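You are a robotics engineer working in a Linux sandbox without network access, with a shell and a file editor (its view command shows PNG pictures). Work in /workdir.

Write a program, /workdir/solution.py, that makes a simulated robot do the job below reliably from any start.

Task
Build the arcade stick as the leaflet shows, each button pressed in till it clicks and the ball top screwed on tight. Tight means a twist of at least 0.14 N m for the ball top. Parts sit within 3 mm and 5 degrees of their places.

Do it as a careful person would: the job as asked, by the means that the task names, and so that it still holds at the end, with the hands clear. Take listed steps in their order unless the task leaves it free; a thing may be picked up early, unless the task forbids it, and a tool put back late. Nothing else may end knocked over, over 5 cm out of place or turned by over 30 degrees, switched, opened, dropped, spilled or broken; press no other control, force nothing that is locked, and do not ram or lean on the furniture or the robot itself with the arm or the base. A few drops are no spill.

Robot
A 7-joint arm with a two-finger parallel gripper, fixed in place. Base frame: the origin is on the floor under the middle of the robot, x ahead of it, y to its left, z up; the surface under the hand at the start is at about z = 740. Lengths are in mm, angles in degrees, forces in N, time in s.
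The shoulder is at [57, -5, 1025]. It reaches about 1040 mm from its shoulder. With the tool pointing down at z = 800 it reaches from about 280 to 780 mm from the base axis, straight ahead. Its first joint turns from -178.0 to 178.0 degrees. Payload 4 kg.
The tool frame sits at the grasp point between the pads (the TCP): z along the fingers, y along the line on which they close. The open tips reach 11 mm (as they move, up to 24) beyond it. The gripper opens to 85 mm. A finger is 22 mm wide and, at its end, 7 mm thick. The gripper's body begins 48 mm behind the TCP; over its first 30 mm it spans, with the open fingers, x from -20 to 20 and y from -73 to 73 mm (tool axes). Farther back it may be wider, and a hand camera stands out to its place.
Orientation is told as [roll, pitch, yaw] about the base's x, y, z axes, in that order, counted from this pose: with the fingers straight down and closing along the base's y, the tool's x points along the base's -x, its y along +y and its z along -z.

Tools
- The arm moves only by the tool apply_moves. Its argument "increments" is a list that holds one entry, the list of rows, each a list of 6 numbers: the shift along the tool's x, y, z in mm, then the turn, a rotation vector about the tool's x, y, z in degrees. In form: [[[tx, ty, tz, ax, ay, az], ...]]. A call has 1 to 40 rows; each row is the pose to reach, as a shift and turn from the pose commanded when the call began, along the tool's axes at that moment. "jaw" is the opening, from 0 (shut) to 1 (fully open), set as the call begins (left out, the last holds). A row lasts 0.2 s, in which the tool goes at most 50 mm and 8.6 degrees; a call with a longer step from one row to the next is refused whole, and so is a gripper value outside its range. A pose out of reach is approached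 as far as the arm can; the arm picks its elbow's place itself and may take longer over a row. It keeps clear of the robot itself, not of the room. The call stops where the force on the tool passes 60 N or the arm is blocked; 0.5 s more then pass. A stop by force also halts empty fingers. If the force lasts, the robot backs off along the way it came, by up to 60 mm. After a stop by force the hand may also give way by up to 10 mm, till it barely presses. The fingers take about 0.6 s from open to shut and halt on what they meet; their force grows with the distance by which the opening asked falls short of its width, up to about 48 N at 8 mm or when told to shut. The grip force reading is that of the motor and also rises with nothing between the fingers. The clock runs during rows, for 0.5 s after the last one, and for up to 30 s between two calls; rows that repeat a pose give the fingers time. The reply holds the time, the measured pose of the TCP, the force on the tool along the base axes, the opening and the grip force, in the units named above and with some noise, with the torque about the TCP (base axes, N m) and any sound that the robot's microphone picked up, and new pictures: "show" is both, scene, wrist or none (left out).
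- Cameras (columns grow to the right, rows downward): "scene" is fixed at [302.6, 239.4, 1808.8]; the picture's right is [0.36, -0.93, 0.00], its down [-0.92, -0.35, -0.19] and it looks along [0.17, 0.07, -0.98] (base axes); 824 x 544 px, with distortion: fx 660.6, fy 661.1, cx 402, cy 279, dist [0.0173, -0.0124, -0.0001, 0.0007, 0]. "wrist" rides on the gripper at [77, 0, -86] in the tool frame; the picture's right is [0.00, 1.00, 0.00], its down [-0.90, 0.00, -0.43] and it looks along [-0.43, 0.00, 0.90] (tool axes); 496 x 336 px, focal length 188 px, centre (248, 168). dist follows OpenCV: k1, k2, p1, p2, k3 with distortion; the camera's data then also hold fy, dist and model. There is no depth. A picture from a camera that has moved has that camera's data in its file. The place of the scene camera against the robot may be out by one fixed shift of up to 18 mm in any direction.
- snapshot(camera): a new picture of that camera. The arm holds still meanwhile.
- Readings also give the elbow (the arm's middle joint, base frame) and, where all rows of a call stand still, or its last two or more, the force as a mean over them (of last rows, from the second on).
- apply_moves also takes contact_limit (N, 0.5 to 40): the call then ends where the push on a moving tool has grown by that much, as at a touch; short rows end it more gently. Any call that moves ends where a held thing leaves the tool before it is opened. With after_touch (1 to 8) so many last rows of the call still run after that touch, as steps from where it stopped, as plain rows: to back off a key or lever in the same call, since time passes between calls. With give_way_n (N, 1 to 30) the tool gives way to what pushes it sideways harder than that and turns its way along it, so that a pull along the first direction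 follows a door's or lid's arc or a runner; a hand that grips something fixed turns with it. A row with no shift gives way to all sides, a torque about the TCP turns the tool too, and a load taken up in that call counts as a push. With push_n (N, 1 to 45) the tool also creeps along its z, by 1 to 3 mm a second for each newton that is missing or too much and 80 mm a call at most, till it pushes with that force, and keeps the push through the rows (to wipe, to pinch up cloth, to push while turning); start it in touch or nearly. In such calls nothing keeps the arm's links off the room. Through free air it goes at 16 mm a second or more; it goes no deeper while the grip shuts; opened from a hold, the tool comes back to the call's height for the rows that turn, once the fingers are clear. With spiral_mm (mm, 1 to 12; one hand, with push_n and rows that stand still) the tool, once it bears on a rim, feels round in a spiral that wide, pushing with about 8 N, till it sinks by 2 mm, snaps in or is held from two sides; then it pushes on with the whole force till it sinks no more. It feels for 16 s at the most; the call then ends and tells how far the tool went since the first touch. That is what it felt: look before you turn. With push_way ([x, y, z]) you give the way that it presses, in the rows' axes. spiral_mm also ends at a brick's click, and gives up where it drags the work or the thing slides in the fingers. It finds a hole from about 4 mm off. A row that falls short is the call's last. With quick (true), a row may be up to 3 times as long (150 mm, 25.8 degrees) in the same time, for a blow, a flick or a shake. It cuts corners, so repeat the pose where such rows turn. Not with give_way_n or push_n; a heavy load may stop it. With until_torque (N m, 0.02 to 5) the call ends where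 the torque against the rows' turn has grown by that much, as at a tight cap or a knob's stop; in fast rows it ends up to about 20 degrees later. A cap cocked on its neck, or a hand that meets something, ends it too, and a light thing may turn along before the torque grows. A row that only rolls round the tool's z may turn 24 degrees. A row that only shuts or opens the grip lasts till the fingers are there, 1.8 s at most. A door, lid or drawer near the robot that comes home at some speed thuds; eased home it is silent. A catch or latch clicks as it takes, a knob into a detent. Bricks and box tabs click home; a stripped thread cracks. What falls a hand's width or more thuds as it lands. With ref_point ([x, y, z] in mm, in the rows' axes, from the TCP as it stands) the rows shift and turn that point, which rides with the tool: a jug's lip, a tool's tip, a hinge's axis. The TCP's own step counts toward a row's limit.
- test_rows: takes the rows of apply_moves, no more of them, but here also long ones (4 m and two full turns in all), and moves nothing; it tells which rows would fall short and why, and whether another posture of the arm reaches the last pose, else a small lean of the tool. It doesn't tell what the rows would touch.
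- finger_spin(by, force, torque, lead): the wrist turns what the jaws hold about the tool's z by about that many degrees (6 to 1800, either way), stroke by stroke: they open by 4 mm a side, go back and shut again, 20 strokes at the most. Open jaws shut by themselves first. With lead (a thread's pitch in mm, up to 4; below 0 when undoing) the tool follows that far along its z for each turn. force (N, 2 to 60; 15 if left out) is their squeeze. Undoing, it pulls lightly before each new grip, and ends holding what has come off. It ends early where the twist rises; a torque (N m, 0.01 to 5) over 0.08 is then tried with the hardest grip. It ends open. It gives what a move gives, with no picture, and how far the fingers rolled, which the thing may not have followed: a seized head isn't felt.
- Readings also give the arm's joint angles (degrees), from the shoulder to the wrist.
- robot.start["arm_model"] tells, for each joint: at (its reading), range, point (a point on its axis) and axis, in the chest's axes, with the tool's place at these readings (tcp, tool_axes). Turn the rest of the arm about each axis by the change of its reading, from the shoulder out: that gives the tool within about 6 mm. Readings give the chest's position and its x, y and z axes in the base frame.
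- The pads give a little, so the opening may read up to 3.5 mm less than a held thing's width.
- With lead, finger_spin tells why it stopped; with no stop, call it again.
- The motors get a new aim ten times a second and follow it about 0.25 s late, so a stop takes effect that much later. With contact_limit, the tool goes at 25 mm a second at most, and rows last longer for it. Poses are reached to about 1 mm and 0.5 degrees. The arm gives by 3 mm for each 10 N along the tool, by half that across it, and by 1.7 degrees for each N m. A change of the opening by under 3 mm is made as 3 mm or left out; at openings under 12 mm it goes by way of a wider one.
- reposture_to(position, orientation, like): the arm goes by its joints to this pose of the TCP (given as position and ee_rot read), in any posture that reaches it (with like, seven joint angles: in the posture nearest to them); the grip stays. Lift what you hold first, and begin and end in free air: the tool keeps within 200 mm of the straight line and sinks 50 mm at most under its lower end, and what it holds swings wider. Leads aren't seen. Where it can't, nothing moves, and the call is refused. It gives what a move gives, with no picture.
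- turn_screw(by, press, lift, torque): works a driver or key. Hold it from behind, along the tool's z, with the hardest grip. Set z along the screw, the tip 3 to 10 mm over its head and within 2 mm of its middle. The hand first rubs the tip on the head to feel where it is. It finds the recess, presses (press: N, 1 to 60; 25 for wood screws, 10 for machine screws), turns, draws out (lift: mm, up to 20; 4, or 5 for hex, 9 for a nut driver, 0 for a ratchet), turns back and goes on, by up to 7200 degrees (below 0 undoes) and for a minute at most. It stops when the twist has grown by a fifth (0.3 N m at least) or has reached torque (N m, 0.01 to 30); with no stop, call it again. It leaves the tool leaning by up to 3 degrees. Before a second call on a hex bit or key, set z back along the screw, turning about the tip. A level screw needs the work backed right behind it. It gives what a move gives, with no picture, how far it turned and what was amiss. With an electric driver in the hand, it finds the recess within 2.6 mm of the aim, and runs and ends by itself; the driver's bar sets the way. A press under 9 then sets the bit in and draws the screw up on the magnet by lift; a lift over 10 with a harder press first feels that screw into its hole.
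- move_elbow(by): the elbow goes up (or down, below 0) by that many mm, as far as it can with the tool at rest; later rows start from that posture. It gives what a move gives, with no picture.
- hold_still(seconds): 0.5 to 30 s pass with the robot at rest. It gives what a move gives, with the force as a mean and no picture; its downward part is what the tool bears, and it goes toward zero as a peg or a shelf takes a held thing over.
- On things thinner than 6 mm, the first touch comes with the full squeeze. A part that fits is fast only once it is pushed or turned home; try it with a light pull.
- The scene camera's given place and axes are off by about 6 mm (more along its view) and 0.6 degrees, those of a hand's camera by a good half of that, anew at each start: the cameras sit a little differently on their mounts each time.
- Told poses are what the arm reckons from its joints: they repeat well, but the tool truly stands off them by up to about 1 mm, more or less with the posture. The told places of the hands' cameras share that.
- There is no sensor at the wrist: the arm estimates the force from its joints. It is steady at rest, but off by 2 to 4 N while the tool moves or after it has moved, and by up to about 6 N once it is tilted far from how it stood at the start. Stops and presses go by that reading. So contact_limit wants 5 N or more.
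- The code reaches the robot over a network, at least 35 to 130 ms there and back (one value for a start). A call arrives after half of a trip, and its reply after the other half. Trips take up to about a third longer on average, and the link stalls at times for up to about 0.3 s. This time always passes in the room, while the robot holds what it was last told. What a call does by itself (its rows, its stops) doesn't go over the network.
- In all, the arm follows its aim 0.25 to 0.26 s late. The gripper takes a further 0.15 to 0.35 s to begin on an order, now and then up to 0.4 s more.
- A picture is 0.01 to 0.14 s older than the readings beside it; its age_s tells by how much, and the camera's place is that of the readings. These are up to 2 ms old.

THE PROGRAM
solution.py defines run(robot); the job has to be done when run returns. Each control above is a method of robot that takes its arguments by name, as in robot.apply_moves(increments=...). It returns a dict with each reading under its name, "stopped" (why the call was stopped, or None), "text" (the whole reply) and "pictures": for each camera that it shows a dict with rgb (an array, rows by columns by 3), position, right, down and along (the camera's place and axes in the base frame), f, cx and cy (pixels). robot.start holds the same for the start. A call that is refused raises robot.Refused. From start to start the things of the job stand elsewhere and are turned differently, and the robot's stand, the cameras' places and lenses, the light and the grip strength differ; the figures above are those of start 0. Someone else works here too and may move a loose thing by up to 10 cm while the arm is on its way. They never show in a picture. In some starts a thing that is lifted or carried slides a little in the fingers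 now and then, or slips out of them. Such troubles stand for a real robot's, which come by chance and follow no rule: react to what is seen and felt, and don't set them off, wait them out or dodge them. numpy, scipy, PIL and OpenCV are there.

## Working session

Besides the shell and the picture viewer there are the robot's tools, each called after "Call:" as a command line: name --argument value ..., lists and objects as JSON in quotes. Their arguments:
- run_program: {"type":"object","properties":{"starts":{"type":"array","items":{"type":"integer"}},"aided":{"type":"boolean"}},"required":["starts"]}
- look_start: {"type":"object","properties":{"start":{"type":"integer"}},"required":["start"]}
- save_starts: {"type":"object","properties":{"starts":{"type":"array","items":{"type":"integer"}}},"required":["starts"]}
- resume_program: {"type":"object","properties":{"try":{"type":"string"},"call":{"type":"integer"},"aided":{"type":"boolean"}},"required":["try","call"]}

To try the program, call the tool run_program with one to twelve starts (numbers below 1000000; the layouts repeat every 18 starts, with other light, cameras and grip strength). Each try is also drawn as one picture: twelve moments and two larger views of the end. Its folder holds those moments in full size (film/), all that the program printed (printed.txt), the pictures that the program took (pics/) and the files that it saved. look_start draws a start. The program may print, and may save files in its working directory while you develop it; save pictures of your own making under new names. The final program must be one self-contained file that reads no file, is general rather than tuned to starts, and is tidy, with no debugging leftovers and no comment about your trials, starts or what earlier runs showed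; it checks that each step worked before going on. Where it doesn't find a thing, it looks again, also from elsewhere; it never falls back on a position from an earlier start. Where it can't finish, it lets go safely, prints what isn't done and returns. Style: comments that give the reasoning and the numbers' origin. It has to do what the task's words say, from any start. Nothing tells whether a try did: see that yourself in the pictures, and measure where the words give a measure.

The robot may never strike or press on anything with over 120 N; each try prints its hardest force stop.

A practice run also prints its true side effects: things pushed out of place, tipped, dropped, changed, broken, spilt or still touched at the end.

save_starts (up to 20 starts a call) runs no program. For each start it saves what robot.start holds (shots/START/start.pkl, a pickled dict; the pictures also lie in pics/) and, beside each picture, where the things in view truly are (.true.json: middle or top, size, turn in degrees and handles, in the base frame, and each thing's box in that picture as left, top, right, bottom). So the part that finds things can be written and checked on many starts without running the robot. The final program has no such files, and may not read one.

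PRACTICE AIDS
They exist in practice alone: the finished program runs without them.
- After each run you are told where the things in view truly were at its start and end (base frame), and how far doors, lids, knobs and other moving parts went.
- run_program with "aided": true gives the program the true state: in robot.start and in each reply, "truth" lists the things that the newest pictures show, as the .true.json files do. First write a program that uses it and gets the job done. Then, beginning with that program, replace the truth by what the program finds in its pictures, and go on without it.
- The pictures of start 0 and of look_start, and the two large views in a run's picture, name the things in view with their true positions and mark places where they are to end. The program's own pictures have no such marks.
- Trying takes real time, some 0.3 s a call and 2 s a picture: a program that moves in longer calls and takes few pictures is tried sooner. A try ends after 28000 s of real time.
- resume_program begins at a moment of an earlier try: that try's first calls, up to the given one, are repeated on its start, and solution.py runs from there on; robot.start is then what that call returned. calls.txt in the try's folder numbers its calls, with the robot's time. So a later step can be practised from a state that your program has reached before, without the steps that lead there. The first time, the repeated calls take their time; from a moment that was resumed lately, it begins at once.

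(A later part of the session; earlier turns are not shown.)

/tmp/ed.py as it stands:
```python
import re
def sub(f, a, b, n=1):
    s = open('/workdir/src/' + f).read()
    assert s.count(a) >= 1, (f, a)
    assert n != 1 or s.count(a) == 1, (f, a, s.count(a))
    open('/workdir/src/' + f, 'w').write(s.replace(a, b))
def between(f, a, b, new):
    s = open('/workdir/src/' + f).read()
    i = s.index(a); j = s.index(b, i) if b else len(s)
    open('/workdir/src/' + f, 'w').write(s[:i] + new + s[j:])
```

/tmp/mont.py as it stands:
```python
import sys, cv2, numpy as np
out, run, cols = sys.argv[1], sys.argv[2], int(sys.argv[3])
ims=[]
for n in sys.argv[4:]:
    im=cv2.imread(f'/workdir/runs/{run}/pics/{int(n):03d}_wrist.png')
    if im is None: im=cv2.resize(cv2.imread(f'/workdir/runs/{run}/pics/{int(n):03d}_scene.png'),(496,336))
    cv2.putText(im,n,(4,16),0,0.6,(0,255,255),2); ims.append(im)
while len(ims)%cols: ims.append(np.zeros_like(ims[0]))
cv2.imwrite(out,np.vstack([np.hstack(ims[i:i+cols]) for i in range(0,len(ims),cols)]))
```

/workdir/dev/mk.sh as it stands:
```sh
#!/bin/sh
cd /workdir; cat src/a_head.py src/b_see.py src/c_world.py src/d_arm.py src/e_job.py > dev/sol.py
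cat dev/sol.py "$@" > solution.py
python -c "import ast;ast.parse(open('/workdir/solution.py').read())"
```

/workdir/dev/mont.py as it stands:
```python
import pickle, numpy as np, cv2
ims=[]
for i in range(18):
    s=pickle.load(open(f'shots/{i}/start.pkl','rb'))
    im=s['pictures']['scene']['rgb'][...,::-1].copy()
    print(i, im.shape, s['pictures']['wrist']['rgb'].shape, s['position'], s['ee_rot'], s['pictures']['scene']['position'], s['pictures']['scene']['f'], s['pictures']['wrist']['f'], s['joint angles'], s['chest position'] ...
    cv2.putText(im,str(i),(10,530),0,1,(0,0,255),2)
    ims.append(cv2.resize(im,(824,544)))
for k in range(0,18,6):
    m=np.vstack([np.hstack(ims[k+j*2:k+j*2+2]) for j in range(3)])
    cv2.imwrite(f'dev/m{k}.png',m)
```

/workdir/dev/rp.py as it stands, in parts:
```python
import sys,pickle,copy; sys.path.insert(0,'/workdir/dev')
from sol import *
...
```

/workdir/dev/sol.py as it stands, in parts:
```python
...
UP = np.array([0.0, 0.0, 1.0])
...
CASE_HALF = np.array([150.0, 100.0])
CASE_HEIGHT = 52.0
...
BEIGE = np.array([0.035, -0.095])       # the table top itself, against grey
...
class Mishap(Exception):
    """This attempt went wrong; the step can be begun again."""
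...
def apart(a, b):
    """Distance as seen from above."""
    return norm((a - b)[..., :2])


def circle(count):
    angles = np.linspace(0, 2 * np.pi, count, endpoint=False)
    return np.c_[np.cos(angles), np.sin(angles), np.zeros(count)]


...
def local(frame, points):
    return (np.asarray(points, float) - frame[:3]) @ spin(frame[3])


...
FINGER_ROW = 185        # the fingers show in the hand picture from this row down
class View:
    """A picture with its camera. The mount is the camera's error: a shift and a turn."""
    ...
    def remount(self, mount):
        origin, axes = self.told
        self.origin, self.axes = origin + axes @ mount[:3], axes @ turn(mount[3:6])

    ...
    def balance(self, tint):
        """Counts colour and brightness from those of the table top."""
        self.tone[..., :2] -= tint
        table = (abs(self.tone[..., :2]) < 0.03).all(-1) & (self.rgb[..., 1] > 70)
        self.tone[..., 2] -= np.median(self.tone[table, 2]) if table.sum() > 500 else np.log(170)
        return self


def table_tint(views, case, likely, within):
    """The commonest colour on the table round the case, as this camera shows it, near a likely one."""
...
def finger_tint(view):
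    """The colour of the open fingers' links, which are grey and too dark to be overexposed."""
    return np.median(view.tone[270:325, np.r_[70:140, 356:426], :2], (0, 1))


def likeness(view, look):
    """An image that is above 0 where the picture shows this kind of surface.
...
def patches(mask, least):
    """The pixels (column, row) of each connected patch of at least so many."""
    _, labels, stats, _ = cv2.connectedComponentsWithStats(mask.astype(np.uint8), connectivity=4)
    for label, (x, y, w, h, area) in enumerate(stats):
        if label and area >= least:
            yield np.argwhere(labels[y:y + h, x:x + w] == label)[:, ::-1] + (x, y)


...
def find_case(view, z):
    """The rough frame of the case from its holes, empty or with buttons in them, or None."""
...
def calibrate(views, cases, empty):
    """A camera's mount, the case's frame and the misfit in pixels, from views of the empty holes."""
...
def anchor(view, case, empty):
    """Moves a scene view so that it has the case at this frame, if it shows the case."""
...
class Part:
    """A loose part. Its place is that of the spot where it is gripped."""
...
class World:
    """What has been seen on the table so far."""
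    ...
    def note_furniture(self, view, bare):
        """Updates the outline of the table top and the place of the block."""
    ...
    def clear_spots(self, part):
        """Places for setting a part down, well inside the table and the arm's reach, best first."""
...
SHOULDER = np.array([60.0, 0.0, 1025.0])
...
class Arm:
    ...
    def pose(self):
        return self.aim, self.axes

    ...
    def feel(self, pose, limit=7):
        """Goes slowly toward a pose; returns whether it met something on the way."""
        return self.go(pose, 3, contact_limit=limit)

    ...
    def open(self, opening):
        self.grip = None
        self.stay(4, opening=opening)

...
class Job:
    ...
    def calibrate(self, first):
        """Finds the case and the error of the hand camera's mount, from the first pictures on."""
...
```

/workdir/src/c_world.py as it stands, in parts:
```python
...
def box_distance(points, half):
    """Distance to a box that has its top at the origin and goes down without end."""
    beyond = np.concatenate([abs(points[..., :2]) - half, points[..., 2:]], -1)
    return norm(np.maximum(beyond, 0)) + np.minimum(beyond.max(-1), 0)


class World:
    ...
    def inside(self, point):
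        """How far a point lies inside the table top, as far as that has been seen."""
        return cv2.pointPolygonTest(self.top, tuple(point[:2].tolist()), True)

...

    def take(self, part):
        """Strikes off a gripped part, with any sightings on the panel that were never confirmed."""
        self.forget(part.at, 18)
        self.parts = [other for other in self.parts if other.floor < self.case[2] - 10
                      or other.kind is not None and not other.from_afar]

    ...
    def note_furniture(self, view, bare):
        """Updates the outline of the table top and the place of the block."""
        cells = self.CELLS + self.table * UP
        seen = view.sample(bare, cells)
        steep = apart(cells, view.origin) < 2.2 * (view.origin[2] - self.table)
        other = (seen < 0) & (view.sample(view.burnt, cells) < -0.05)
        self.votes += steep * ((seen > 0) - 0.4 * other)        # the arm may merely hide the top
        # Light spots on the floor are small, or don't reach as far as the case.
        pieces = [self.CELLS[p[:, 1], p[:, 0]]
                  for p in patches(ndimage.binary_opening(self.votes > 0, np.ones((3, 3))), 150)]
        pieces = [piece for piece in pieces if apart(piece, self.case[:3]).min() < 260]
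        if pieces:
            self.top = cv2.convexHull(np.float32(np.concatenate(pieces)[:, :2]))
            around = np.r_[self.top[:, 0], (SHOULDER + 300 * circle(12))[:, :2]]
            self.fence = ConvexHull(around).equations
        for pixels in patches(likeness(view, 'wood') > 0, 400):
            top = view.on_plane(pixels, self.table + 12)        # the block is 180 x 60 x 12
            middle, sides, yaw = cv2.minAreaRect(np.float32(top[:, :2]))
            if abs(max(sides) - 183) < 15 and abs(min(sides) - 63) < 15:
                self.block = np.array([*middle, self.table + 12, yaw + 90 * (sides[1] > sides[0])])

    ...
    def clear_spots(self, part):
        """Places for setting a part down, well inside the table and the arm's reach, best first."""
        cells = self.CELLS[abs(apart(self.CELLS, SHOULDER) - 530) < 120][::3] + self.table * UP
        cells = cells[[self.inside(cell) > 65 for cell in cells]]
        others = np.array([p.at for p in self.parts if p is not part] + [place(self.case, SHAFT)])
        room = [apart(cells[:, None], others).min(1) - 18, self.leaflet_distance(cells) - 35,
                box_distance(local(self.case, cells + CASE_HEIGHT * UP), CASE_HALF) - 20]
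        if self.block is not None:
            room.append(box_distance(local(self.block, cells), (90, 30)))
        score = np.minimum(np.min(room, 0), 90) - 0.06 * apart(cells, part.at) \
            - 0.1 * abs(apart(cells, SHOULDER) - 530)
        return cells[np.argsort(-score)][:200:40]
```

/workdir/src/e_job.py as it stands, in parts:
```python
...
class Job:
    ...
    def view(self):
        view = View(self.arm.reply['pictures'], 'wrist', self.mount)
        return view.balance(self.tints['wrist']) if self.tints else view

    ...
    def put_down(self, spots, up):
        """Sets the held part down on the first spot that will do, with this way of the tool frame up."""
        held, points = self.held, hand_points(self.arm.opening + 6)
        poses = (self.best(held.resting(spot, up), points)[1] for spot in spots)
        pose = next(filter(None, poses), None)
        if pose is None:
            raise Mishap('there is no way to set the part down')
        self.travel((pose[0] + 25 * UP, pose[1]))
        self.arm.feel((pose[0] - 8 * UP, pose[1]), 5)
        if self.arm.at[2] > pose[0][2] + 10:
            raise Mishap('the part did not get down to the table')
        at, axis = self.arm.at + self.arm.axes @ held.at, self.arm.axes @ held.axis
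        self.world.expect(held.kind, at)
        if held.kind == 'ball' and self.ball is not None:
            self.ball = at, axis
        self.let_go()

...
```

```bash
cd /workdir && ./py /tmp/mont.py /tmp/m.png 040_start1020 3 171 174 185 2>/dev/null; sed -n 143,162p runs/040_start1020/calls.txt | tr '\n' ';'
```

```text
143 330.6 s apply_moves;144 333.5 s apply_moves;145 335.1 s apply_moves;146 336.1 s apply_moves;147 338.3 s move_elbow;148 340.8 s apply_moves;149 342.1 s move_elbow;150 344.9 s apply_moves;151 349.6 s apply_moves;152 354.0 s apply_moves;153 355.5 s apply_moves;154 358.5 s apply_moves;155 360.6 s apply_moves;156 361.5 s apply_moves;157 365.6 s apply_moves;158 366.7 s apply_moves;159 368.3 s apply_moves;160 370.1 s apply_moves;161 371.0 s apply_moves;162 372.6 s apply_moves;
```

View /tmp/m.png

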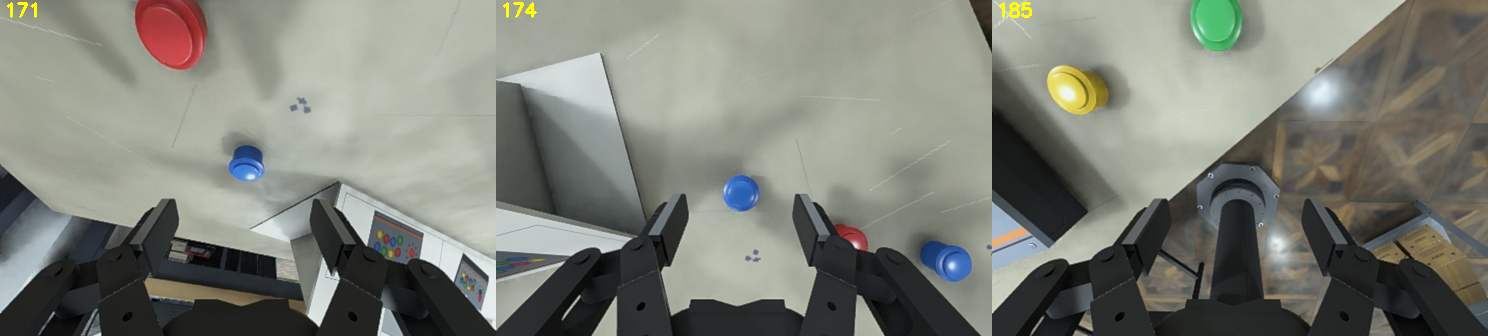

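```bash
cd /workdir && cat > dev/tbl.py <<'E'
import sys, json, glob, os; sys.path.insert(0,'/workdir/dev')
from sol import *
def V(f):
    cam='scene' if 'scene' in f else 'wrist'
    p=json.load(open(f)); p['rgb']=cv2.imread(f[:-4]+'png')[...,::-1]
    return View({cam:p},cam)
def replay(run, upto):
    fs=sorted(glob.glob(f'/workdir/runs/{run}/pics/*.json')); fs=[f for f in fs if int(os.path.basename(f)[:3])<=upto]
    wr=[f for f in fs if 'wrist' in f]; views=[V(f) for f in wr[1:6]]
    cases=[find_case(v,792) for v in views]; views=[v for v,c in zip(views,cases) if c is not None]; cases=[c for c in cases if c is not None]
    mount,case,mis=calibrate(views,cases,list(range(11)))
    tw=table_tint(views,case,finger_tint(views[-1])+BEIGE,0.03); ts=table_tint([V(fs[0])],case,BEIGE,0.13)
    w=World(case); steps=[]
    for f in fs:
        if f==wr[0]: continue
        v=V(f)
        if 'scene' in f: anchor(v.balance(ts),case,w.empty)
        else: v.remount(mount); v.balance(tw)
        bare=likeness(v,'table'); bare[v.finger_row:]=np.maximum(bare[v.finger_row:],0)
        w.note_furniture(v,bare)
    return w
def draw(w):
    im=np.dstack([np.clip(-w.votes*120,0,255),np.clip(w.votes*40+80*(w.votes>0),0,255),0*w.votes]).astype(np.uint8)
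    im=cv2.resize(im,None,fx=3,fy=3,interpolation=cv2.INTER_NEAREST)
    P=lambda q: np.int32(np.c_[(q[:,1]+1005)*.3,(q[:,0]+905)*.3])
    cv2.polylines(im,[P(w.top.reshape(-1,2))],True,(0,0,255))
    for s in w.clear_spots(Part('blue',np.array([854,300,758.]),740,[])): cv2.circle(im,tuple(P(s[None])[0].tolist()),3,(255,255,255),-1)
    return im[240:,180:]
if __name__=='__main__':
    cv2.imwrite('/tmp/m.png',np.hstack([draw(replay(sys.argv[1],int(n))) for n in sys.argv[2:]]))
E
./py dev/tbl.py 040_start1020 14 174
```

```text
(no output)
```

View /tmp/m.png

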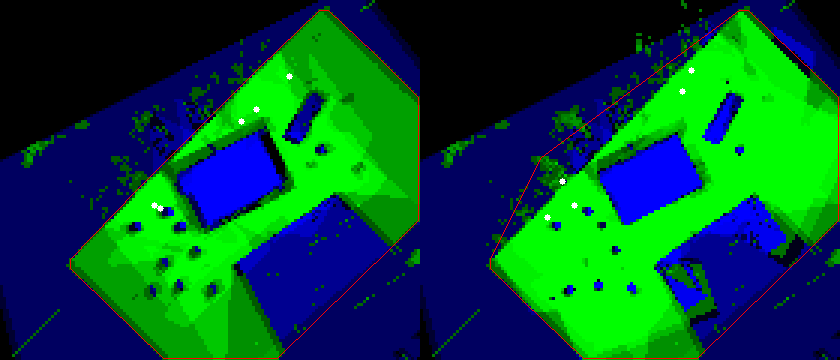

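```bash
cd /workdir && cat > /tmp/e1.py <<'E'
import sys; sys.path.insert(0,'/tmp')
from ed import *
sub('c_world.py',"""        self.votes += steep * ((seen > 0) - 0.4 * other)        # the arm may merely hide the top
        # Light spots on the floor are small, or don't reach as far as the case.
        pieces = [self.CELLS[p[:, 1], p[:, 0]]
                  for p in patches(ndimage.binary_opening(self.votes > 0, np.ones((3, 3))), 150)]
""","""        # From the scene camera the arm may merely hide the top, so there other things count less.
        self.votes += steep * ((seen > 0) - (1.5 if view.finger_row == FINGER_ROW else 0.4) * other)
        # Light spots on the floor are small, or don't reach as far as the case.
        pieces = [self.CELLS[p[:, 1], p[:, 0]]
                  for p in patches(ndimage.binary_opening(self.votes > 0, np.ones((5, 5))), 150)]
""")
sub('c_world.py',"""        cells = self.CELLS[abs(apart(self.CELLS, SHOULDER) - 530) < 120][::3] + self.table * UP
        cells = cells[[self.inside(cell) > 65 for cell in cells]]
""","""        bare = 10 * ndimage.distance_transform_edt(self.votes > 0)      # how far round it is table
        fit = (abs(apart(self.CELLS, SHOULDER) - 530) < 120) & (bare > 25)
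        fit[fit] = [self.inside(cell) > 65 for cell in self.CELLS[fit]]
        cells = self.CELLS[fit] + self.table * UP
""")
sub('c_world.py',"""                box_distance(local(self.case, cells + CASE_HEIGHT * UP), CASE_HALF) - 20]
""","""                box_distance(local(self.case, cells + CASE_HEIGHT * UP), CASE_HALF) - 20, bare[fit] + 10]
""")
sub('c_world.py',"return cells[np.argsort(-score)][:200:40]","return cells[np.argsort(-score)][:300:60]")
sub('c_world.py',"""    def take(self, part):
""","""    def no_table_at(self, spot):
        self.votes[apart(self.CELLS, spot) < 60] = -np.inf

    def take(self, part):
""")
sub('e_job.py',"""        self.arm.feel((pose[0] - 8 * UP, pose[1]), 5)
        if self.arm.at[2] > pose[0][2] + 10:
            raise Mishap('the part did not get down to the table')
        at, axis = self.arm.at + self.arm.axes @ held.at, self.arm.axes @ held.axis
""","""        touch = np.inf
        while self.arm.at[2] < touch - 1.5:     # so light a touch counts only if it is felt twice
            touch = self.arm.at[2]
            self.arm.feel((pose[0] - 14 * UP, pose[1]), 5)
        at, axis = self.arm.at + self.arm.axes @ held.at, self.arm.axes @ held.axis
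        if abs(self.arm.at[2] - pose[0][2]) > 10:
            self.world.no_table_at(at)
            raise Mishap('the table is not where the part was to be set down')
""")
E
./py /tmp/e1.py; sh dev/mk.sh; cat > /tmp/t.py <<'E'
import sys; sys.path.insert(0,'/workdir/dev')
from tbl import *
from multiprocessing import Pool
def f(a):
    w=replay(*a); im=draw(w); cv2.putText(im,a[0][-4:]+' %d'%a[1],(2,20),0,.7,(255,255,255),2); return cv2.resize(im,None,fx=.6,fy=.6,interpolation=cv2.INTER_AREA)
jobs=[('040_start1020',174),('040_start1020',14)]+[(f'040_start{s}',n) for s,n in ((1012,250),(1013,250),(1018,250),(1019,14),(1021,250),(1022,14),(1023,250),(1015,250))]+[(f'030_start{s}',n) for s,n in ((1002,250),(1009,14),(1007,250),(1008,14),(1011,250))]
with Pool(4) as p: ims=p.map(f,jobs)
cv2.imwrite('/tmp/m.png',np.vstack([np.hstack(ims[i:i+5]) for i in range(0,15,5)]))
E
./py /tmp/t.py 2>&1 | tail -3
```

```text
(no output)
```

View /tmp/m.png

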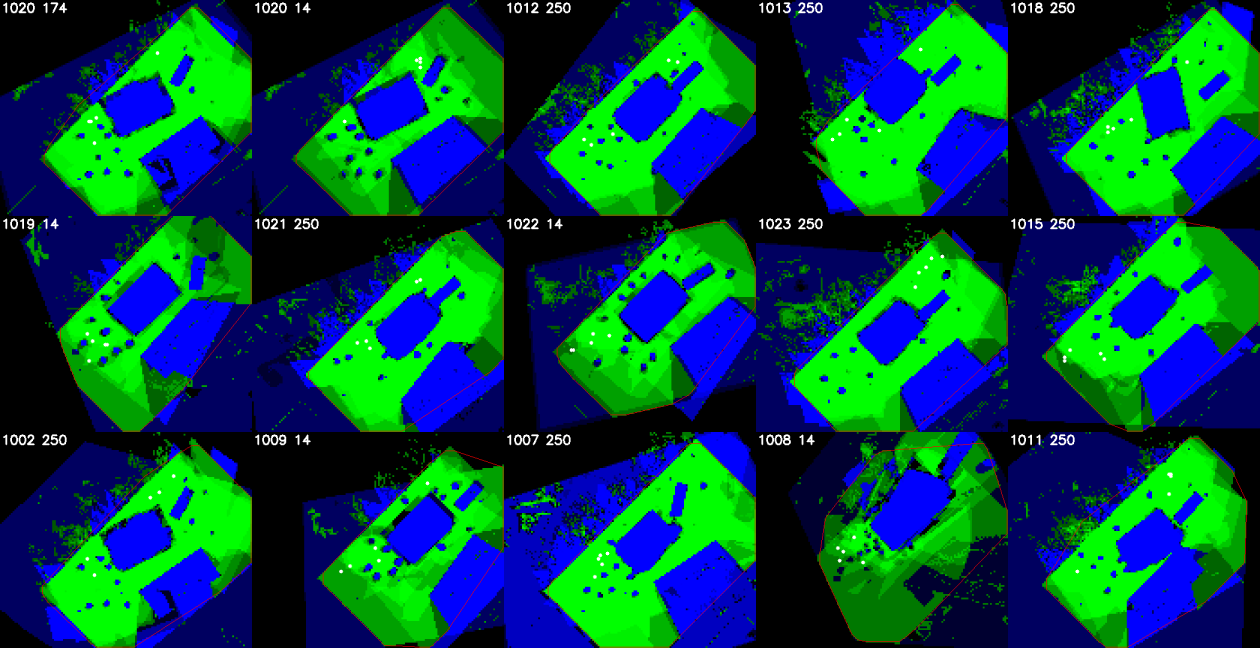

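```bash
cd /workdir && sh dev/mk.sh && wc -l solution.py && awk 'length>105' solution.py | head && ./py -c "import ast;ast.parse(open('solution.py').read())" && ls
```

```text
1815 solution.py
dev
pics
py
runs
shots
solution.py
src
start0
```

```bash
cd /workdir && sed -n 1,520p solution.py
```

```text
"""Builds the arcade stick as its leaflet shows.

The case is found by its pattern of holes, and a few views of those holes calibrate the hand
camera. The leaflet gives the colour of each big button. Every part is then looked at from close
by, stood up or brought nearer if need be, gripped, lined up with its place by another picture,
put in and made fast. A step that fails is begun again from a fresh look.

Lengths are in mm, angles in degrees and forces in N. A pose is (position, rotation matrix) in the
base frame. Sizes of things were measured from pictures, grip widths and touches.
"""
from contextlib import suppress
from dataclasses import dataclass, field
from itertools import product

import cv2
import numpy as np
from scipy import ndimage
from scipy.optimize import least_squares, minimize
from scipy.spatial import ConvexHull
from scipy.spatial.transform import Rotation

UP = np.array([0.0, 0.0, 1.0])
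TABLE_GUESS = 740.0     # from the robot's description; the calibration refines it

# The case, in its own frame: origin in the middle of the panel, the stripe on the -y side.
CASE_HALF = np.array([150.0, 100.0])
CASE_HEIGHT = 52.0
# In the leaflet's order: the three small holes, the back row, the front row.
HOLES = np.array([(25, 72, 0), (63, 72, 0), (101, 72, 0),
                  (-12, 4, 0), (25, 18, 0), (63, 18, 0), (101, 12, 0),
                  (-12, -38, 0), (25, -24, 0), (63, -24, 0), (101, -30, 0)], float)
HOLE_RADII = np.array([11.7] * 3 + [14.6] * 8)
SHAFT = np.array([-92.0, -12.0, 0.0])
STUD_TOP = 36.0         # the threaded end of the shaft, over the panel
SLEEVE_TOP = 26.0       # the top of the sleeve on the shaft
FLANGE = 1.6            # the middle of the flange of a button that has clicked in
SEATED_TOP = 7.0        # the top of that button
BALL_SEAT = 44.0        # the middle of the ball over the panel once it is screwed home
PEG_SEAT = 21.0         # the washer on the peg of its wooden block, over the table

# The leaflet is an A3 sheet on a stand. Sheet coordinates: u to the right from the middle of its
# lower edge, v up the sheet.
SHEET_HALF, SHEET_LENGTH, SHEET_LEAN = 210.0, 297.0, 28.0
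PLAN_MIDDLE, PLAN_SCALE = np.array([100.0, 44.5]), 0.343    # its picture "from above"
DARK_PRINTS = ([(49, 10), (152, 10), (152, 79), (49, 79)],
               [(-141, 88), (-43, 69), (-63, 13), (-159, 33)])

# Colours as (log red/green, log blue/green), less the same for the table top. That takes out
# both the brightness and the camera's colour cast.
TINTS = {'red': (1.05, 0.10), 'yellow': (0.10, -1.04), 'green': (-0.86, -0.44),
         'blue': (-0.68, 0.66)}
BEIGE = np.array([0.035, -0.095])       # the table top itself, against grey


@dataclass
class Shape:
    """A part as a stack of rings (radius, height), heights counted from where it is gripped."""
    rings: np.ndarray
    bite: float         # how far the fingertips reach past that place
    area: tuple         # the least and most that it shows from any side, in mm2, with slack
    tilts: tuple        # the tilts of its axis at which it rests

    @property
    def width(self):
        return 2 * self.rings[:, 0].max()

    @property
    def length(self):
        return np.ptp(self.rings[:, 1])

    def points(self, axis, count):
        rims = self.rings[:, :1, None] * circle(count) + self.rings[:, 1:, None] * UP
        return rims.reshape(-1, 3) @ swing(UP, axis).T

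    def rest(self, axis):
        """The height of the gripping place when the part rests with its axis this way."""
        slant = np.hypot(axis[0], axis[1])
        return (self.rings[:, 0] * slant - self.rings[:, 1] * axis[2]).max()


def button_shape(barrel, flange, plunger, area, tilts):
    rings = [(barrel, -19.1), (flange, -FLANGE), (flange, FLANGE), (plunger, SEATED_TOP - FLANGE)]
    return Shape(np.array(rings), 6, area, tilts)


LATITUDES = np.radians(np.linspace(-70.5, 90, 15))      # the ball has a flat round its thread
SHAPES = {colour: button_shape(14.1, 16.5, 12.0, (450, 1400), (0, 84, 180)) for colour in TINTS}
SHAPES.update(
    # The small button can also rest on the rims of its flange and plunger.
    white=button_shape(11.1, 13.5, 9.3, (330, 1000), (0, 84, 138, 180)),
    sleeve=Shape(np.array([(6.35, -20.0), (6.35, 6.0)]), 4, (80, 520), (0, 90)),
    washer=Shape(np.array([(18.2, -1.0), (18.2, 1.0)]), 4, (300, 1400), (0,)),
    ball=Shape(17.5 * np.c_[np.cos(LATITUDES), np.sin(LATITUDES)], 8, (450, 1400), (0, 54, 104)))
BUTTONS = [*TINTS, 'white']
BLACK = ['sleeve', 'washer']
LOOKS = {kind: 'red' if kind == 'ball' else kind for kind in SHAPES}


class Unfinished(Exception):
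    """The job can't go on."""


class Mishap(Exception):
    """This attempt went wrong; the step can be begun again."""


# ---------------------------------------------------------------------------- geometry

def turn(vector):
    return Rotation.from_rotvec(vector, degrees=True).as_matrix()


def turn_vector(matrix):
    return Rotation.from_matrix(matrix).as_rotvec(degrees=True)


def spin(angle):
    c, s = np.cos(np.radians(angle)), np.sin(np.radians(angle))
    return np.array([[c, -s, 0], [s, c, 0], [0, 0, 1.0]])


def norm(vector):
    return np.linalg.norm(vector, axis=-1)


def unit(vector):
    return vector / np.maximum(norm(vector), 1e-9)[..., None]


def angle_between(a, b):
    return np.degrees(np.arctan2(norm(np.cross(a, b)), np.dot(a, b)))


def heading(vector):
    return np.degrees(np.arctan2(vector[1], vector[0]))


def swing(a, b):
    """The shortest turn that takes direction a to direction b."""
    hinge = np.cross(a, b)
    if norm(hinge) < 1e-7:      # in line: any hinge across them will do
        hinge = np.cross(a, (0.6, 0.8, 0))
    return turn(unit(hinge) * angle_between(a, b))


def apart(a, b):
    """Distance as seen from above."""
    return norm((a - b)[..., :2])


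def circle(count):
    angles = np.linspace(0, 2 * np.pi, count, endpoint=False)
    return np.c_[np.cos(angles), np.sin(angles), np.zeros(count)]


def place(frame, points):
    """Points of a level frame (x, y, z, yaw) in the base frame."""
    return np.asarray(points, float) @ spin(frame[3]).T + frame[:3]


def local(frame, points):
    return (np.asarray(points, float) - frame[:3]) @ spin(frame[3])


def on_sheet(leaflet, uv):
    """Sheet coordinates in the base frame. The leaflet's own x points away from its reader."""
    u, v = np.moveaxis(np.asarray(uv, float), -1, 0)
    lean = np.radians(SHEET_LEAN)
    return place(leaflet, np.stack([v * np.sin(lean), -u, v * np.cos(lean)], -1))


# ---------------------------------------------------------------------------- seeing

FINGER_ROW = 185        # the fingers show in the hand picture from this row down


class View:
    """A picture with its camera. The mount is the camera's error: a shift and a turn."""

    def __init__(self, pictures, camera, mount=np.zeros(6)):
        picture = pictures[camera]
        self.rgb = picture['rgb'].astype(np.float32)
        self.size = np.array(self.rgb.shape[1::-1])
        self.finger_row = FINGER_ROW if camera == 'wrist' else self.size[1]
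        self.burnt = (self.rgb.min(-1) - 246) / 200     # above 0 where overexposed to plain white
        left, _, right = np.linalg.svd(np.array([picture[k] for k in ('right', 'down', 'along')]).T)
        self.told = np.array(picture['position'], float), left @ right
        self.focal = np.array([picture['f'], picture.get('fy', picture['f'])])
        self.centre = np.array([picture['cx'], picture['cy']]) - 0.5
        self.barrel = picture.get('dist', [0.0])[0]
        self.remount(mount)
        self.anchored = False       # whether its place has been set right by the edges of the holes
        log = np.log(cv2.GaussianBlur(self.rgb, (0, 0), 0.7) + 4)
        self.tone = np.dstack([log[..., 0] - log[..., 1], log[..., 2] - log[..., 1], log[..., 1]])

    def remount(self, mount):
        origin, axes = self.told
        self.origin, self.axes = origin + axes @ mount[:3], axes @ turn(mount[3:6])

    def pixel(self, points):
        q = (points - self.origin) @ self.axes
        n = q[..., :2] / np.maximum(q[..., 2:], 1e-3)
        return n * (1 + self.barrel * np.minimum(norm(n), 1)[..., None] ** 2) * self.focal + self.centre

    def ray(self, pixels):
        n = (np.asarray(pixels, float) - self.centre) / self.focal
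        n = n / (1 + self.barrel * norm(n)[..., None] ** 2)
        return unit(np.concatenate([n, np.ones_like(n[..., :1])], -1) @ self.axes.T)

    def on_plane(self, pixels, z):
        ray = self.ray(pixels)
        return self.origin + ray * (z - self.origin[2]) / np.minimum(ray[..., 2:], -1e-3)

    def shows(self, pixels):
        return ((pixels > 2) & (pixels < self.size - 3)).all(-1)

    def sample(self, image, points):
        """The image at a 2-D array of base-frame points; NaN outside the picture."""
        return cv2.remap(image, self.pixel(points).astype(np.float32), None, cv2.INTER_LINEAR,
                         borderValue=(np.nan,) * 3)

    def balance(self, tint):
        """Counts colour and brightness from those of the table top."""
        self.tone[..., :2] -= tint
        table = (abs(self.tone[..., :2]) < 0.03).all(-1) & (self.rgb[..., 1] > 70)
        self.tone[..., 2] -= np.median(self.tone[table, 2]) if table.sum() > 500 else np.log(170)
        return self


def table_tint(views, case, likely, within):
    """The commonest colour on the table round the case, as this camera shows it, near a likely one."""
    spots = np.stack([radius * circle(200) for radius in range(190, 420, 8)])
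    spots = place(case, spots - CASE_HEIGHT * UP)
    tone = np.concatenate([view.sample(view.tone, spots).reshape(-1, 3) for view in views])
    tone = tone[(tone[:, 2] > np.log(75)) & (tone[:, 2] < np.log(238))]     # lit, but not burnt out
    steps = np.arange(-within, within + 0.001, 0.005)
    counts = np.histogram2d(*(tone[:, :2] - likely).T, [steps, steps])[0]
    counts = ndimage.gaussian_filter(counts, 2, mode='constant')
    if counts.max() < 1:
        return likely
    return likely + steps[list(np.unravel_index(counts.argmax(), counts.shape))] + 0.0025


def finger_tint(view):
    """The colour of the open fingers' links, which are grey and too dark to be overexposed."""
    return np.median(view.tone[270:325, np.r_[70:140, 356:426], :2], (0, 1))


def likeness(view, look):
    """An image that is above 0 where the picture shows this kind of surface.

    Each bound lies about half-way to the colour next to it, so that 0 falls on the outline.
    """
    a, b, light = np.moveaxis(view.tone, -1, 0)
    if look == 'blue':          # overexposed, it turns cyan
        b = np.where(view.rgb[..., 2] > 248, np.maximum(b, -a), b)
    if look in TINTS:
        tint = np.array(TINTS[look]) / norm(TINTS[look]) ** 2
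        along, across = a * tint[0] + b * tint[1], abs(a * tint[1] - b * tint[0])
        bounds = [along - 0.38, 0.5 * along - across, light + 2.3]
    elif look == 'white':       # (-0.04, 0.11): bluer than the table, less so than the panel
        # Its top is often too bright to keep that hue, but then it outshines what lies round it.
        lit = np.minimum(cv2.morphologyEx(light, cv2.MORPH_TOPHAT, np.ones((51, 51), np.uint8)), light)
        slack = np.clip(0.3 * (lit - 0.03), 0, 0.045)
        hue = np.min([b - 0.055, 0.165 - b, a + 0.085, 0.03 - a], 0) + slack
        return np.maximum(np.minimum(hue, light + 0.5), view.burnt)
    elif look == 'washer':      # black, but with a sheen that can be as light as the table
        black = np.minimum(-0.9 - light, 0.35 - np.hypot(a, b)) / 4
        return np.maximum(np.min([b - 0.04, 0.03 - a, a + 0.2, 0.35 - light], 0), black)
    elif look == 'sleeve':      # black and narrow: judged against what lies round it
        round_it = cv2.morphologyEx(light, cv2.MORPH_CLOSE, np.ones((25, 25), np.uint8))
        bounds = [round_it - light - 0.6, 0.3 - np.hypot(a, b), 4 * (b - a + 0.16)]
    elif look == 'wood':        # (0.09, -0.10)
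        bounds = [a - b - 0.1, 0.4 - a + b, a - 0.03, light + 0.7]
    elif look == 'panel':       # (-0.10, 0.19)
        bounds = [b - a - 0.2, 0.5 - b + a, light + 0.8]
    else:                       # the table, shadows included
        bounds = [0.045 - abs(a), 0.055 - abs(b), light + 0.8, -view.burnt]
    return np.min(bounds, 0)


def patches(mask, least):
    """The pixels (column, row) of each connected patch of at least so many."""
    _, labels, stats, _ = cv2.connectedComponentsWithStats(mask.astype(np.uint8), connectivity=4)
    for label, (x, y, w, h, area) in enumerate(stats):
        if label and area >= least:
            yield np.argwhere(labels[y:y + h, x:x + w] == label)[:, ::-1] + (x, y)


def ring_round(view, pixels):
    """The (rows, columns) of 24 pixels just outside a patch."""
    middle, ways = pixels.mean(0), circle(24)[:, :2]
    rim = cv2.convexHull(pixels.astype(np.int32))[:, 0] - middle
    ring = middle + ways * ((rim @ ways.T).max(0) + 3)[:, None]
    return tuple(np.clip(ring.round().astype(int), 0, view.size - 1).T[::-1])


def at_finger(view, pixels, opening):
    """Whether a patch may be, or touch, a finger. At the tips a mm is 1.39 pixels."""
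    if opening is None:
        return False
    aside = abs(pixels[:, 0] - view.centre[0]) > 1.39 * (opening / 2 - 2)
    return (aside & (pixels[:, 1] >= FINGER_ROW)).any()


def find_case(view, z):
    """The rough frame of the case from its holes, empty or with buttons in them, or None."""
    light = view.tone[..., 2]
    masks = [light < cv2.morphologyEx(light, cv2.MORPH_CLOSE, np.ones((45, 45), np.uint8)) - 0.75]
    masks[0] &= norm(view.tone[..., :2]) < 0.7
    masks += [likeness(view, colour) > 0.15 for colour in TINTS]
    spots = []
    for pixels in (p for mask in masks for p in patches(mask, 25) if len(p) < 2500):
        points = view.on_plane(pixels, z)[:, :2]
        least, most = 4 * np.sqrt(abs(np.linalg.eigvalsh(np.cov(points.T))))
        if least > 14 and most < 42:
            spots.append(points.mean(0) @ [1, 1j])
    # As complex numbers, two spots taken for two holes give the turn by one division.
    spots, holes = np.array(spots), HOLES[:, :2] @ [1, 1j]
    best, gaps = 6.3, None      # most of the eleven holes have to agree
    far_apart = (3, 6), (7, 10), (0, 2), (4, 6), (8, 10), (0, 8), (2, 10)
    for p, q, (i, j) in product(spots, spots, far_apart):
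        factor = (q - p) / (holes[j] - holes[i])
        if abs(abs(factor) - 1) < 0.07:
            gap = abs((p + factor * (holes - holes[i]))[:, None] - spots)
            score = np.maximum(1 - (gap.min(1) / 6) ** 2, 0).sum()
            if score > best:
                best, gaps = score, gap
    if gaps is None:
        return None
    met = gaps.min(1) < 6
    holes, spots = holes[met], spots[gaps.argmin(1)[met]]
    factor = np.exp(1j * np.angle(np.vdot(holes - holes.mean(), spots - spots.mean())))
    middle = spots.mean() - factor * holes.mean()
    return np.array([middle.real, middle.imag, z, np.degrees(np.angle(factor))])


def panel_marks(empty):
    """Points on the edges of the empty holes and the print, with normals from dark to light."""
    points = [HOLES[i] + HOLE_RADII[i] * circle(24) for i in empty]
    normals = [circle(24) for _ in empty]
    corners = np.array([(29.0, -3.9, 0), (37.4, 0, 0), (29.0, 3.9, 0)])     # an arrow by the shaft
    sides = np.roll(corners, -1, 0) - corners
    for angle, share in product(range(0, 360, 45), (0.4, 0.6)):
        points.append((corners + share * sides) @ spin(angle).T + SHAFT - (0.3, 0.3, 0))
        normals.append(unit(np.cross(sides, UP)) @ spin(angle).T)
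    points.append([(x, -74.3, 0) for x in range(-140, 141, 10)])            # the stripe's upper edge
    normals.append([(0, 1, 0)] * 29)
    return np.concatenate(points), np.concatenate(normals)


def find_edges(view, points, normals, span):
    """Where the picture gets lighter along each normal: pixels, their normals, and which hold."""
    pixels = view.pixel(points)
    along = unit(view.pixel(points + 0.1 * np.cross(UP, normals)) - pixels)
    across = np.c_[along[:, 1], -along[:, 0]]
    across *= np.sign(((view.pixel(points + 0.1 * normals) - pixels) * across).sum(1))[:, None]
    steps = np.arange(-span, span + 0.1, 0.25)
    lines = (pixels[:, None] + steps[:, None] * across[:, None]).astype(np.float32)
    # Blue is the channel in which the orange stripe is as dark as the holes.
    profiles = cv2.remap(view.rgb[..., 2], lines, None, cv2.INTER_CUBIC, borderMode=cv2.BORDER_REPLICATE)
    slopes = 4 * ndimage.gaussian_filter1d(profiles, 2, axis=1, order=1, mode='nearest')
    peak = slopes[:, 1:-1].argmax(1) + 1
    before, top, after = (slopes[np.arange(len(peak)), peak + k] for k in (-1, 0, 1))
    between = 0.5 * (before - after) / np.minimum(before - 2 * top + after, -1e-6)
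    edges = pixels + (steps[peak] + between / 4)[:, None] * across
    return edges, across, (top > 8) & (abs(between) < 0.6)


def over_fingers(view, pixels, holding):
    """Which pixels of a picture neither the fingers, wide open if empty, nor a held part can cover."""
    between = abs(pixels[:, 0] - view.centre[0]) < (32 if holding else 48)
    return view.shows(pixels) & (pixels[:, 1] < view.finger_row + between * (-20 if holding else 80))


def calibrate(views, cases, empty):
    """A camera's mount, the case's frame and the misfit in pixels, from views of the empty holes."""
    points, normals = (marks[:24 * len(empty)] for marks in panel_marks(empty))
    guess = np.r_[np.zeros(6), cases[0], 0.0]       # the last number: how much blur widens a hole

    def misses(x):
        # The given error of the mount keeps what the views can't tell from drifting.
        found = [x[:3] / 6, x[3:6] / 0.6, [(x[8] - cases[0][2]) / 5]]
        for view, (pixels, across, good) in zip(views, edges):
            view.remount(x[:6])
            model = view.pixel(place(x[6:10], points + x[10] * normals))
            found.append(((model - pixels) * across).sum(1)[good])
        return np.concatenate(found)

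    frames = cases
    for span in (4, 3, 2, 2):
        edges = []
        for view, frame in zip(views, frames):
            view.remount(guess[:6])
            rims = place(frame, points)
            pixels, across, good = find_edges(view, rims, normals @ spin(frame[3]).T, span)
            edges.append((pixels, across, good & over_fingers(view, view.pixel(rims), False)))
        guess = least_squares(misses, guess, loss='soft_l1', f_scale=0.3).x
        frames = [guess[6:10]] * len(views)
    return guess[:6], guess[6:10], np.median(abs(misses(guess)))


def anchor(view, case, empty):
    """Moves a scene view so that it has the case at this frame, if it shows the case."""
    seen = find_case(view, case[2])
    if seen is None or apart(seen[:3], case[:3]) > 40:
        return
    if len(empty) > 6:      # the holes' edges also tell the turn and the distance
        _, seen, misfit = calibrate([view], [seen], empty)
        view.anchored = misfit < 0.3
    view.origin, view.axes = place(case, local(seen, view.origin)), spin(case[3] - seen[3]) @ view.axes


def track_case(view, case, empty, spot, holding):
    """The frame of the case, refined by the marks near a spot on it; None if they don't fit."""
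    points, normals = panel_marks(empty)
    weights = 60 / (60 + apart(points, spot))
    guess = np.zeros(4)     # a shift, a turn about the spot, and how much blur widens the dark

    def frame(x):
        yaw = case[3] + x[2]
        return np.r_[place(case, spot) + (x[0], x[1], 0) - spin(yaw) @ spot, yaw]

    def marks(x):
        return place(frame(x), points + x[3] * normals)

    def misses(x):
        return ((view.pixel(marks(x)) - pixels) * across).sum(1)

    for span in (5, 3, 2):
        seen = over_fingers(view, view.pixel(marks(guess)), holding)
        pixels, across, good = find_edges(view, marks(guess), normals @ spin(frame(guess)[3]).T, span)
        good &= seen
        guess = least_squares(lambda x: np.r_[(misses(x) * weights)[good], x / (10, 10, 2, 1)], guess,
                              loss='cauchy', f_scale=0.1 * span).x
    fitting = good & (abs(misses(guess)) < 0.8)
    near = seen & (apart(points, spot) < 40)
    # The marks at the spot itself have to fit, not only the like ones beside it.
    if fitting[near].sum() < max(10, 0.55 * near.sum()) or fitting.sum() < 0.5 * seen.sum():
        return None
    return frame(guess)


def sheet_template():
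    """Sheet coordinates over the leaflet's lowest row of pictures, and 1 where that is dark."""
    grid = np.dstack(np.meshgrid(np.arange(-200, 201, 4.0), np.arange(2, 95, 4.0)))
    depth = [[max(cv2.pointPolygonTest(np.float32(shape), tuple(p), True) for shape in DARK_PRINTS)
              for p in row] for row in grid]
    return grid, np.clip(0.5 + np.float32(depth) / 4, 0, 1)


def find_leaflet(view, case, guess=None):
    """The leaflet's frame and how well it fits (up to 1), by its two dark pictures."""
    grid, dark = sheet_template()
    shade = cv2.GaussianBlur(-view.rgb.min(-1), (0, 0), 0.7)
    if guess is None:
        # It stands on the table behind the case, facing the robot more or less.
        best = -1
        strip = np.dstack(np.meshgrid(np.arange(-600, 601, 4.0), grid[:, 0, 1]))
        for yaw, behind in product(azimuth(case) + np.arange(-48, 49, 4), range(90, 500, 8)):
            frame = np.r_[place(np.r_[case[:3], yaw], (behind, 0, -CASE_HEIGHT)), yaw]
            seen = np.nan_to_num(view.sample(shade, on_sheet(frame, strip)), nan=-128)
            scores = cv2.matchTemplate(seen, dark, cv2.TM_CCOEFF_NORMED)[0]
            if scores.max() > best:
                best, guess = scores.max(), np.r_[on_sheet(frame, (4 * scores.argmax() - 400, 0)), yaw]

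    def misfit(x):
        seen = view.sample(shade, on_sheet(guess + (x[0], x[1], 0, x[2] / 3), grid))
        shown = np.isfinite(seen)
        return -np.corrcoef(seen[shown], dark[shown])[0, 1] if dark[shown].sum() > 300 else 1.0

    fit = minimize(misfit, np.zeros(3), method='Nelder-Mead',
                   options={'initial_simplex': np.r_[np.zeros((1, 3)), 8 * np.eye(3)], 'xatol': 0.1})
    return guess + (fit.x[0], fit.x[1], 0, fit.x[2] / 3), -fit.fun


def read_colours(view, leaflet):
    """The colours of the eight big buttons in the picture "from above"; None if unclear."""
    dots = on_sheet(leaflet, PLAN_MIDDLE + PLAN_SCALE * HOLES[3:, None, :2] + 2 * circle(8)[:, :2])
    scores = [np.median(view.sample(likeness(view, colour), dots), 1) for colour in TINTS]
    colours = [list(TINTS)[i] for i in np.argmax(scores, 0)]
    clear = np.max(scores, 0).min() > -0.1 and all(colours.count(colour) == 2 for colour in TINTS)
    return colours if clear else None


@dataclass(eq=False)
class Part:
    """A loose part. Its place is that of the spot where it is gripped."""
    look: str
    at: np.ndarray
    floor: float                    # the height of what it rests on
    outlines: list                  # (camera place, rays along its outline) for each view
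    kind: str = None                # known once its shape has been fitted
    axis: np.ndarray = field(default_factory=UP.copy)
    propped: bool = False           # whether it may lean on something or sit in a hole
    on_peg: bool = False
    in_the_open: bool = True        # whether it was seen with its ground all round it

    @property
    def shape(self):
        return SHAPES[self.kind or self.look]

    @property
    def on_head(self):
        return self.kind in BUTTONS and self.axis[2] < -0.5

    def handle(self, axes):
        """Where along its axis a hand turned this way takes it, and its width there."""
        if self.kind != 'ball' and abs(self.axis @ axes[:, 1]) > 0.9:       # end to end
            return self.shape.rings[0, 1] + self.shape.length / 2, self.shape.length
        if self.on_head:        # by the end of the barrel
            return -14.0, 2 * self.shape.rings[0, 0]
        return 0.0, self.shape.width

    def span(self, axes):
        """How much room it takes between the fingers of a hand turned this way."""
        return max(self.handle(axes)[1], self.shape.width)

    @property
    def flat(self):
```

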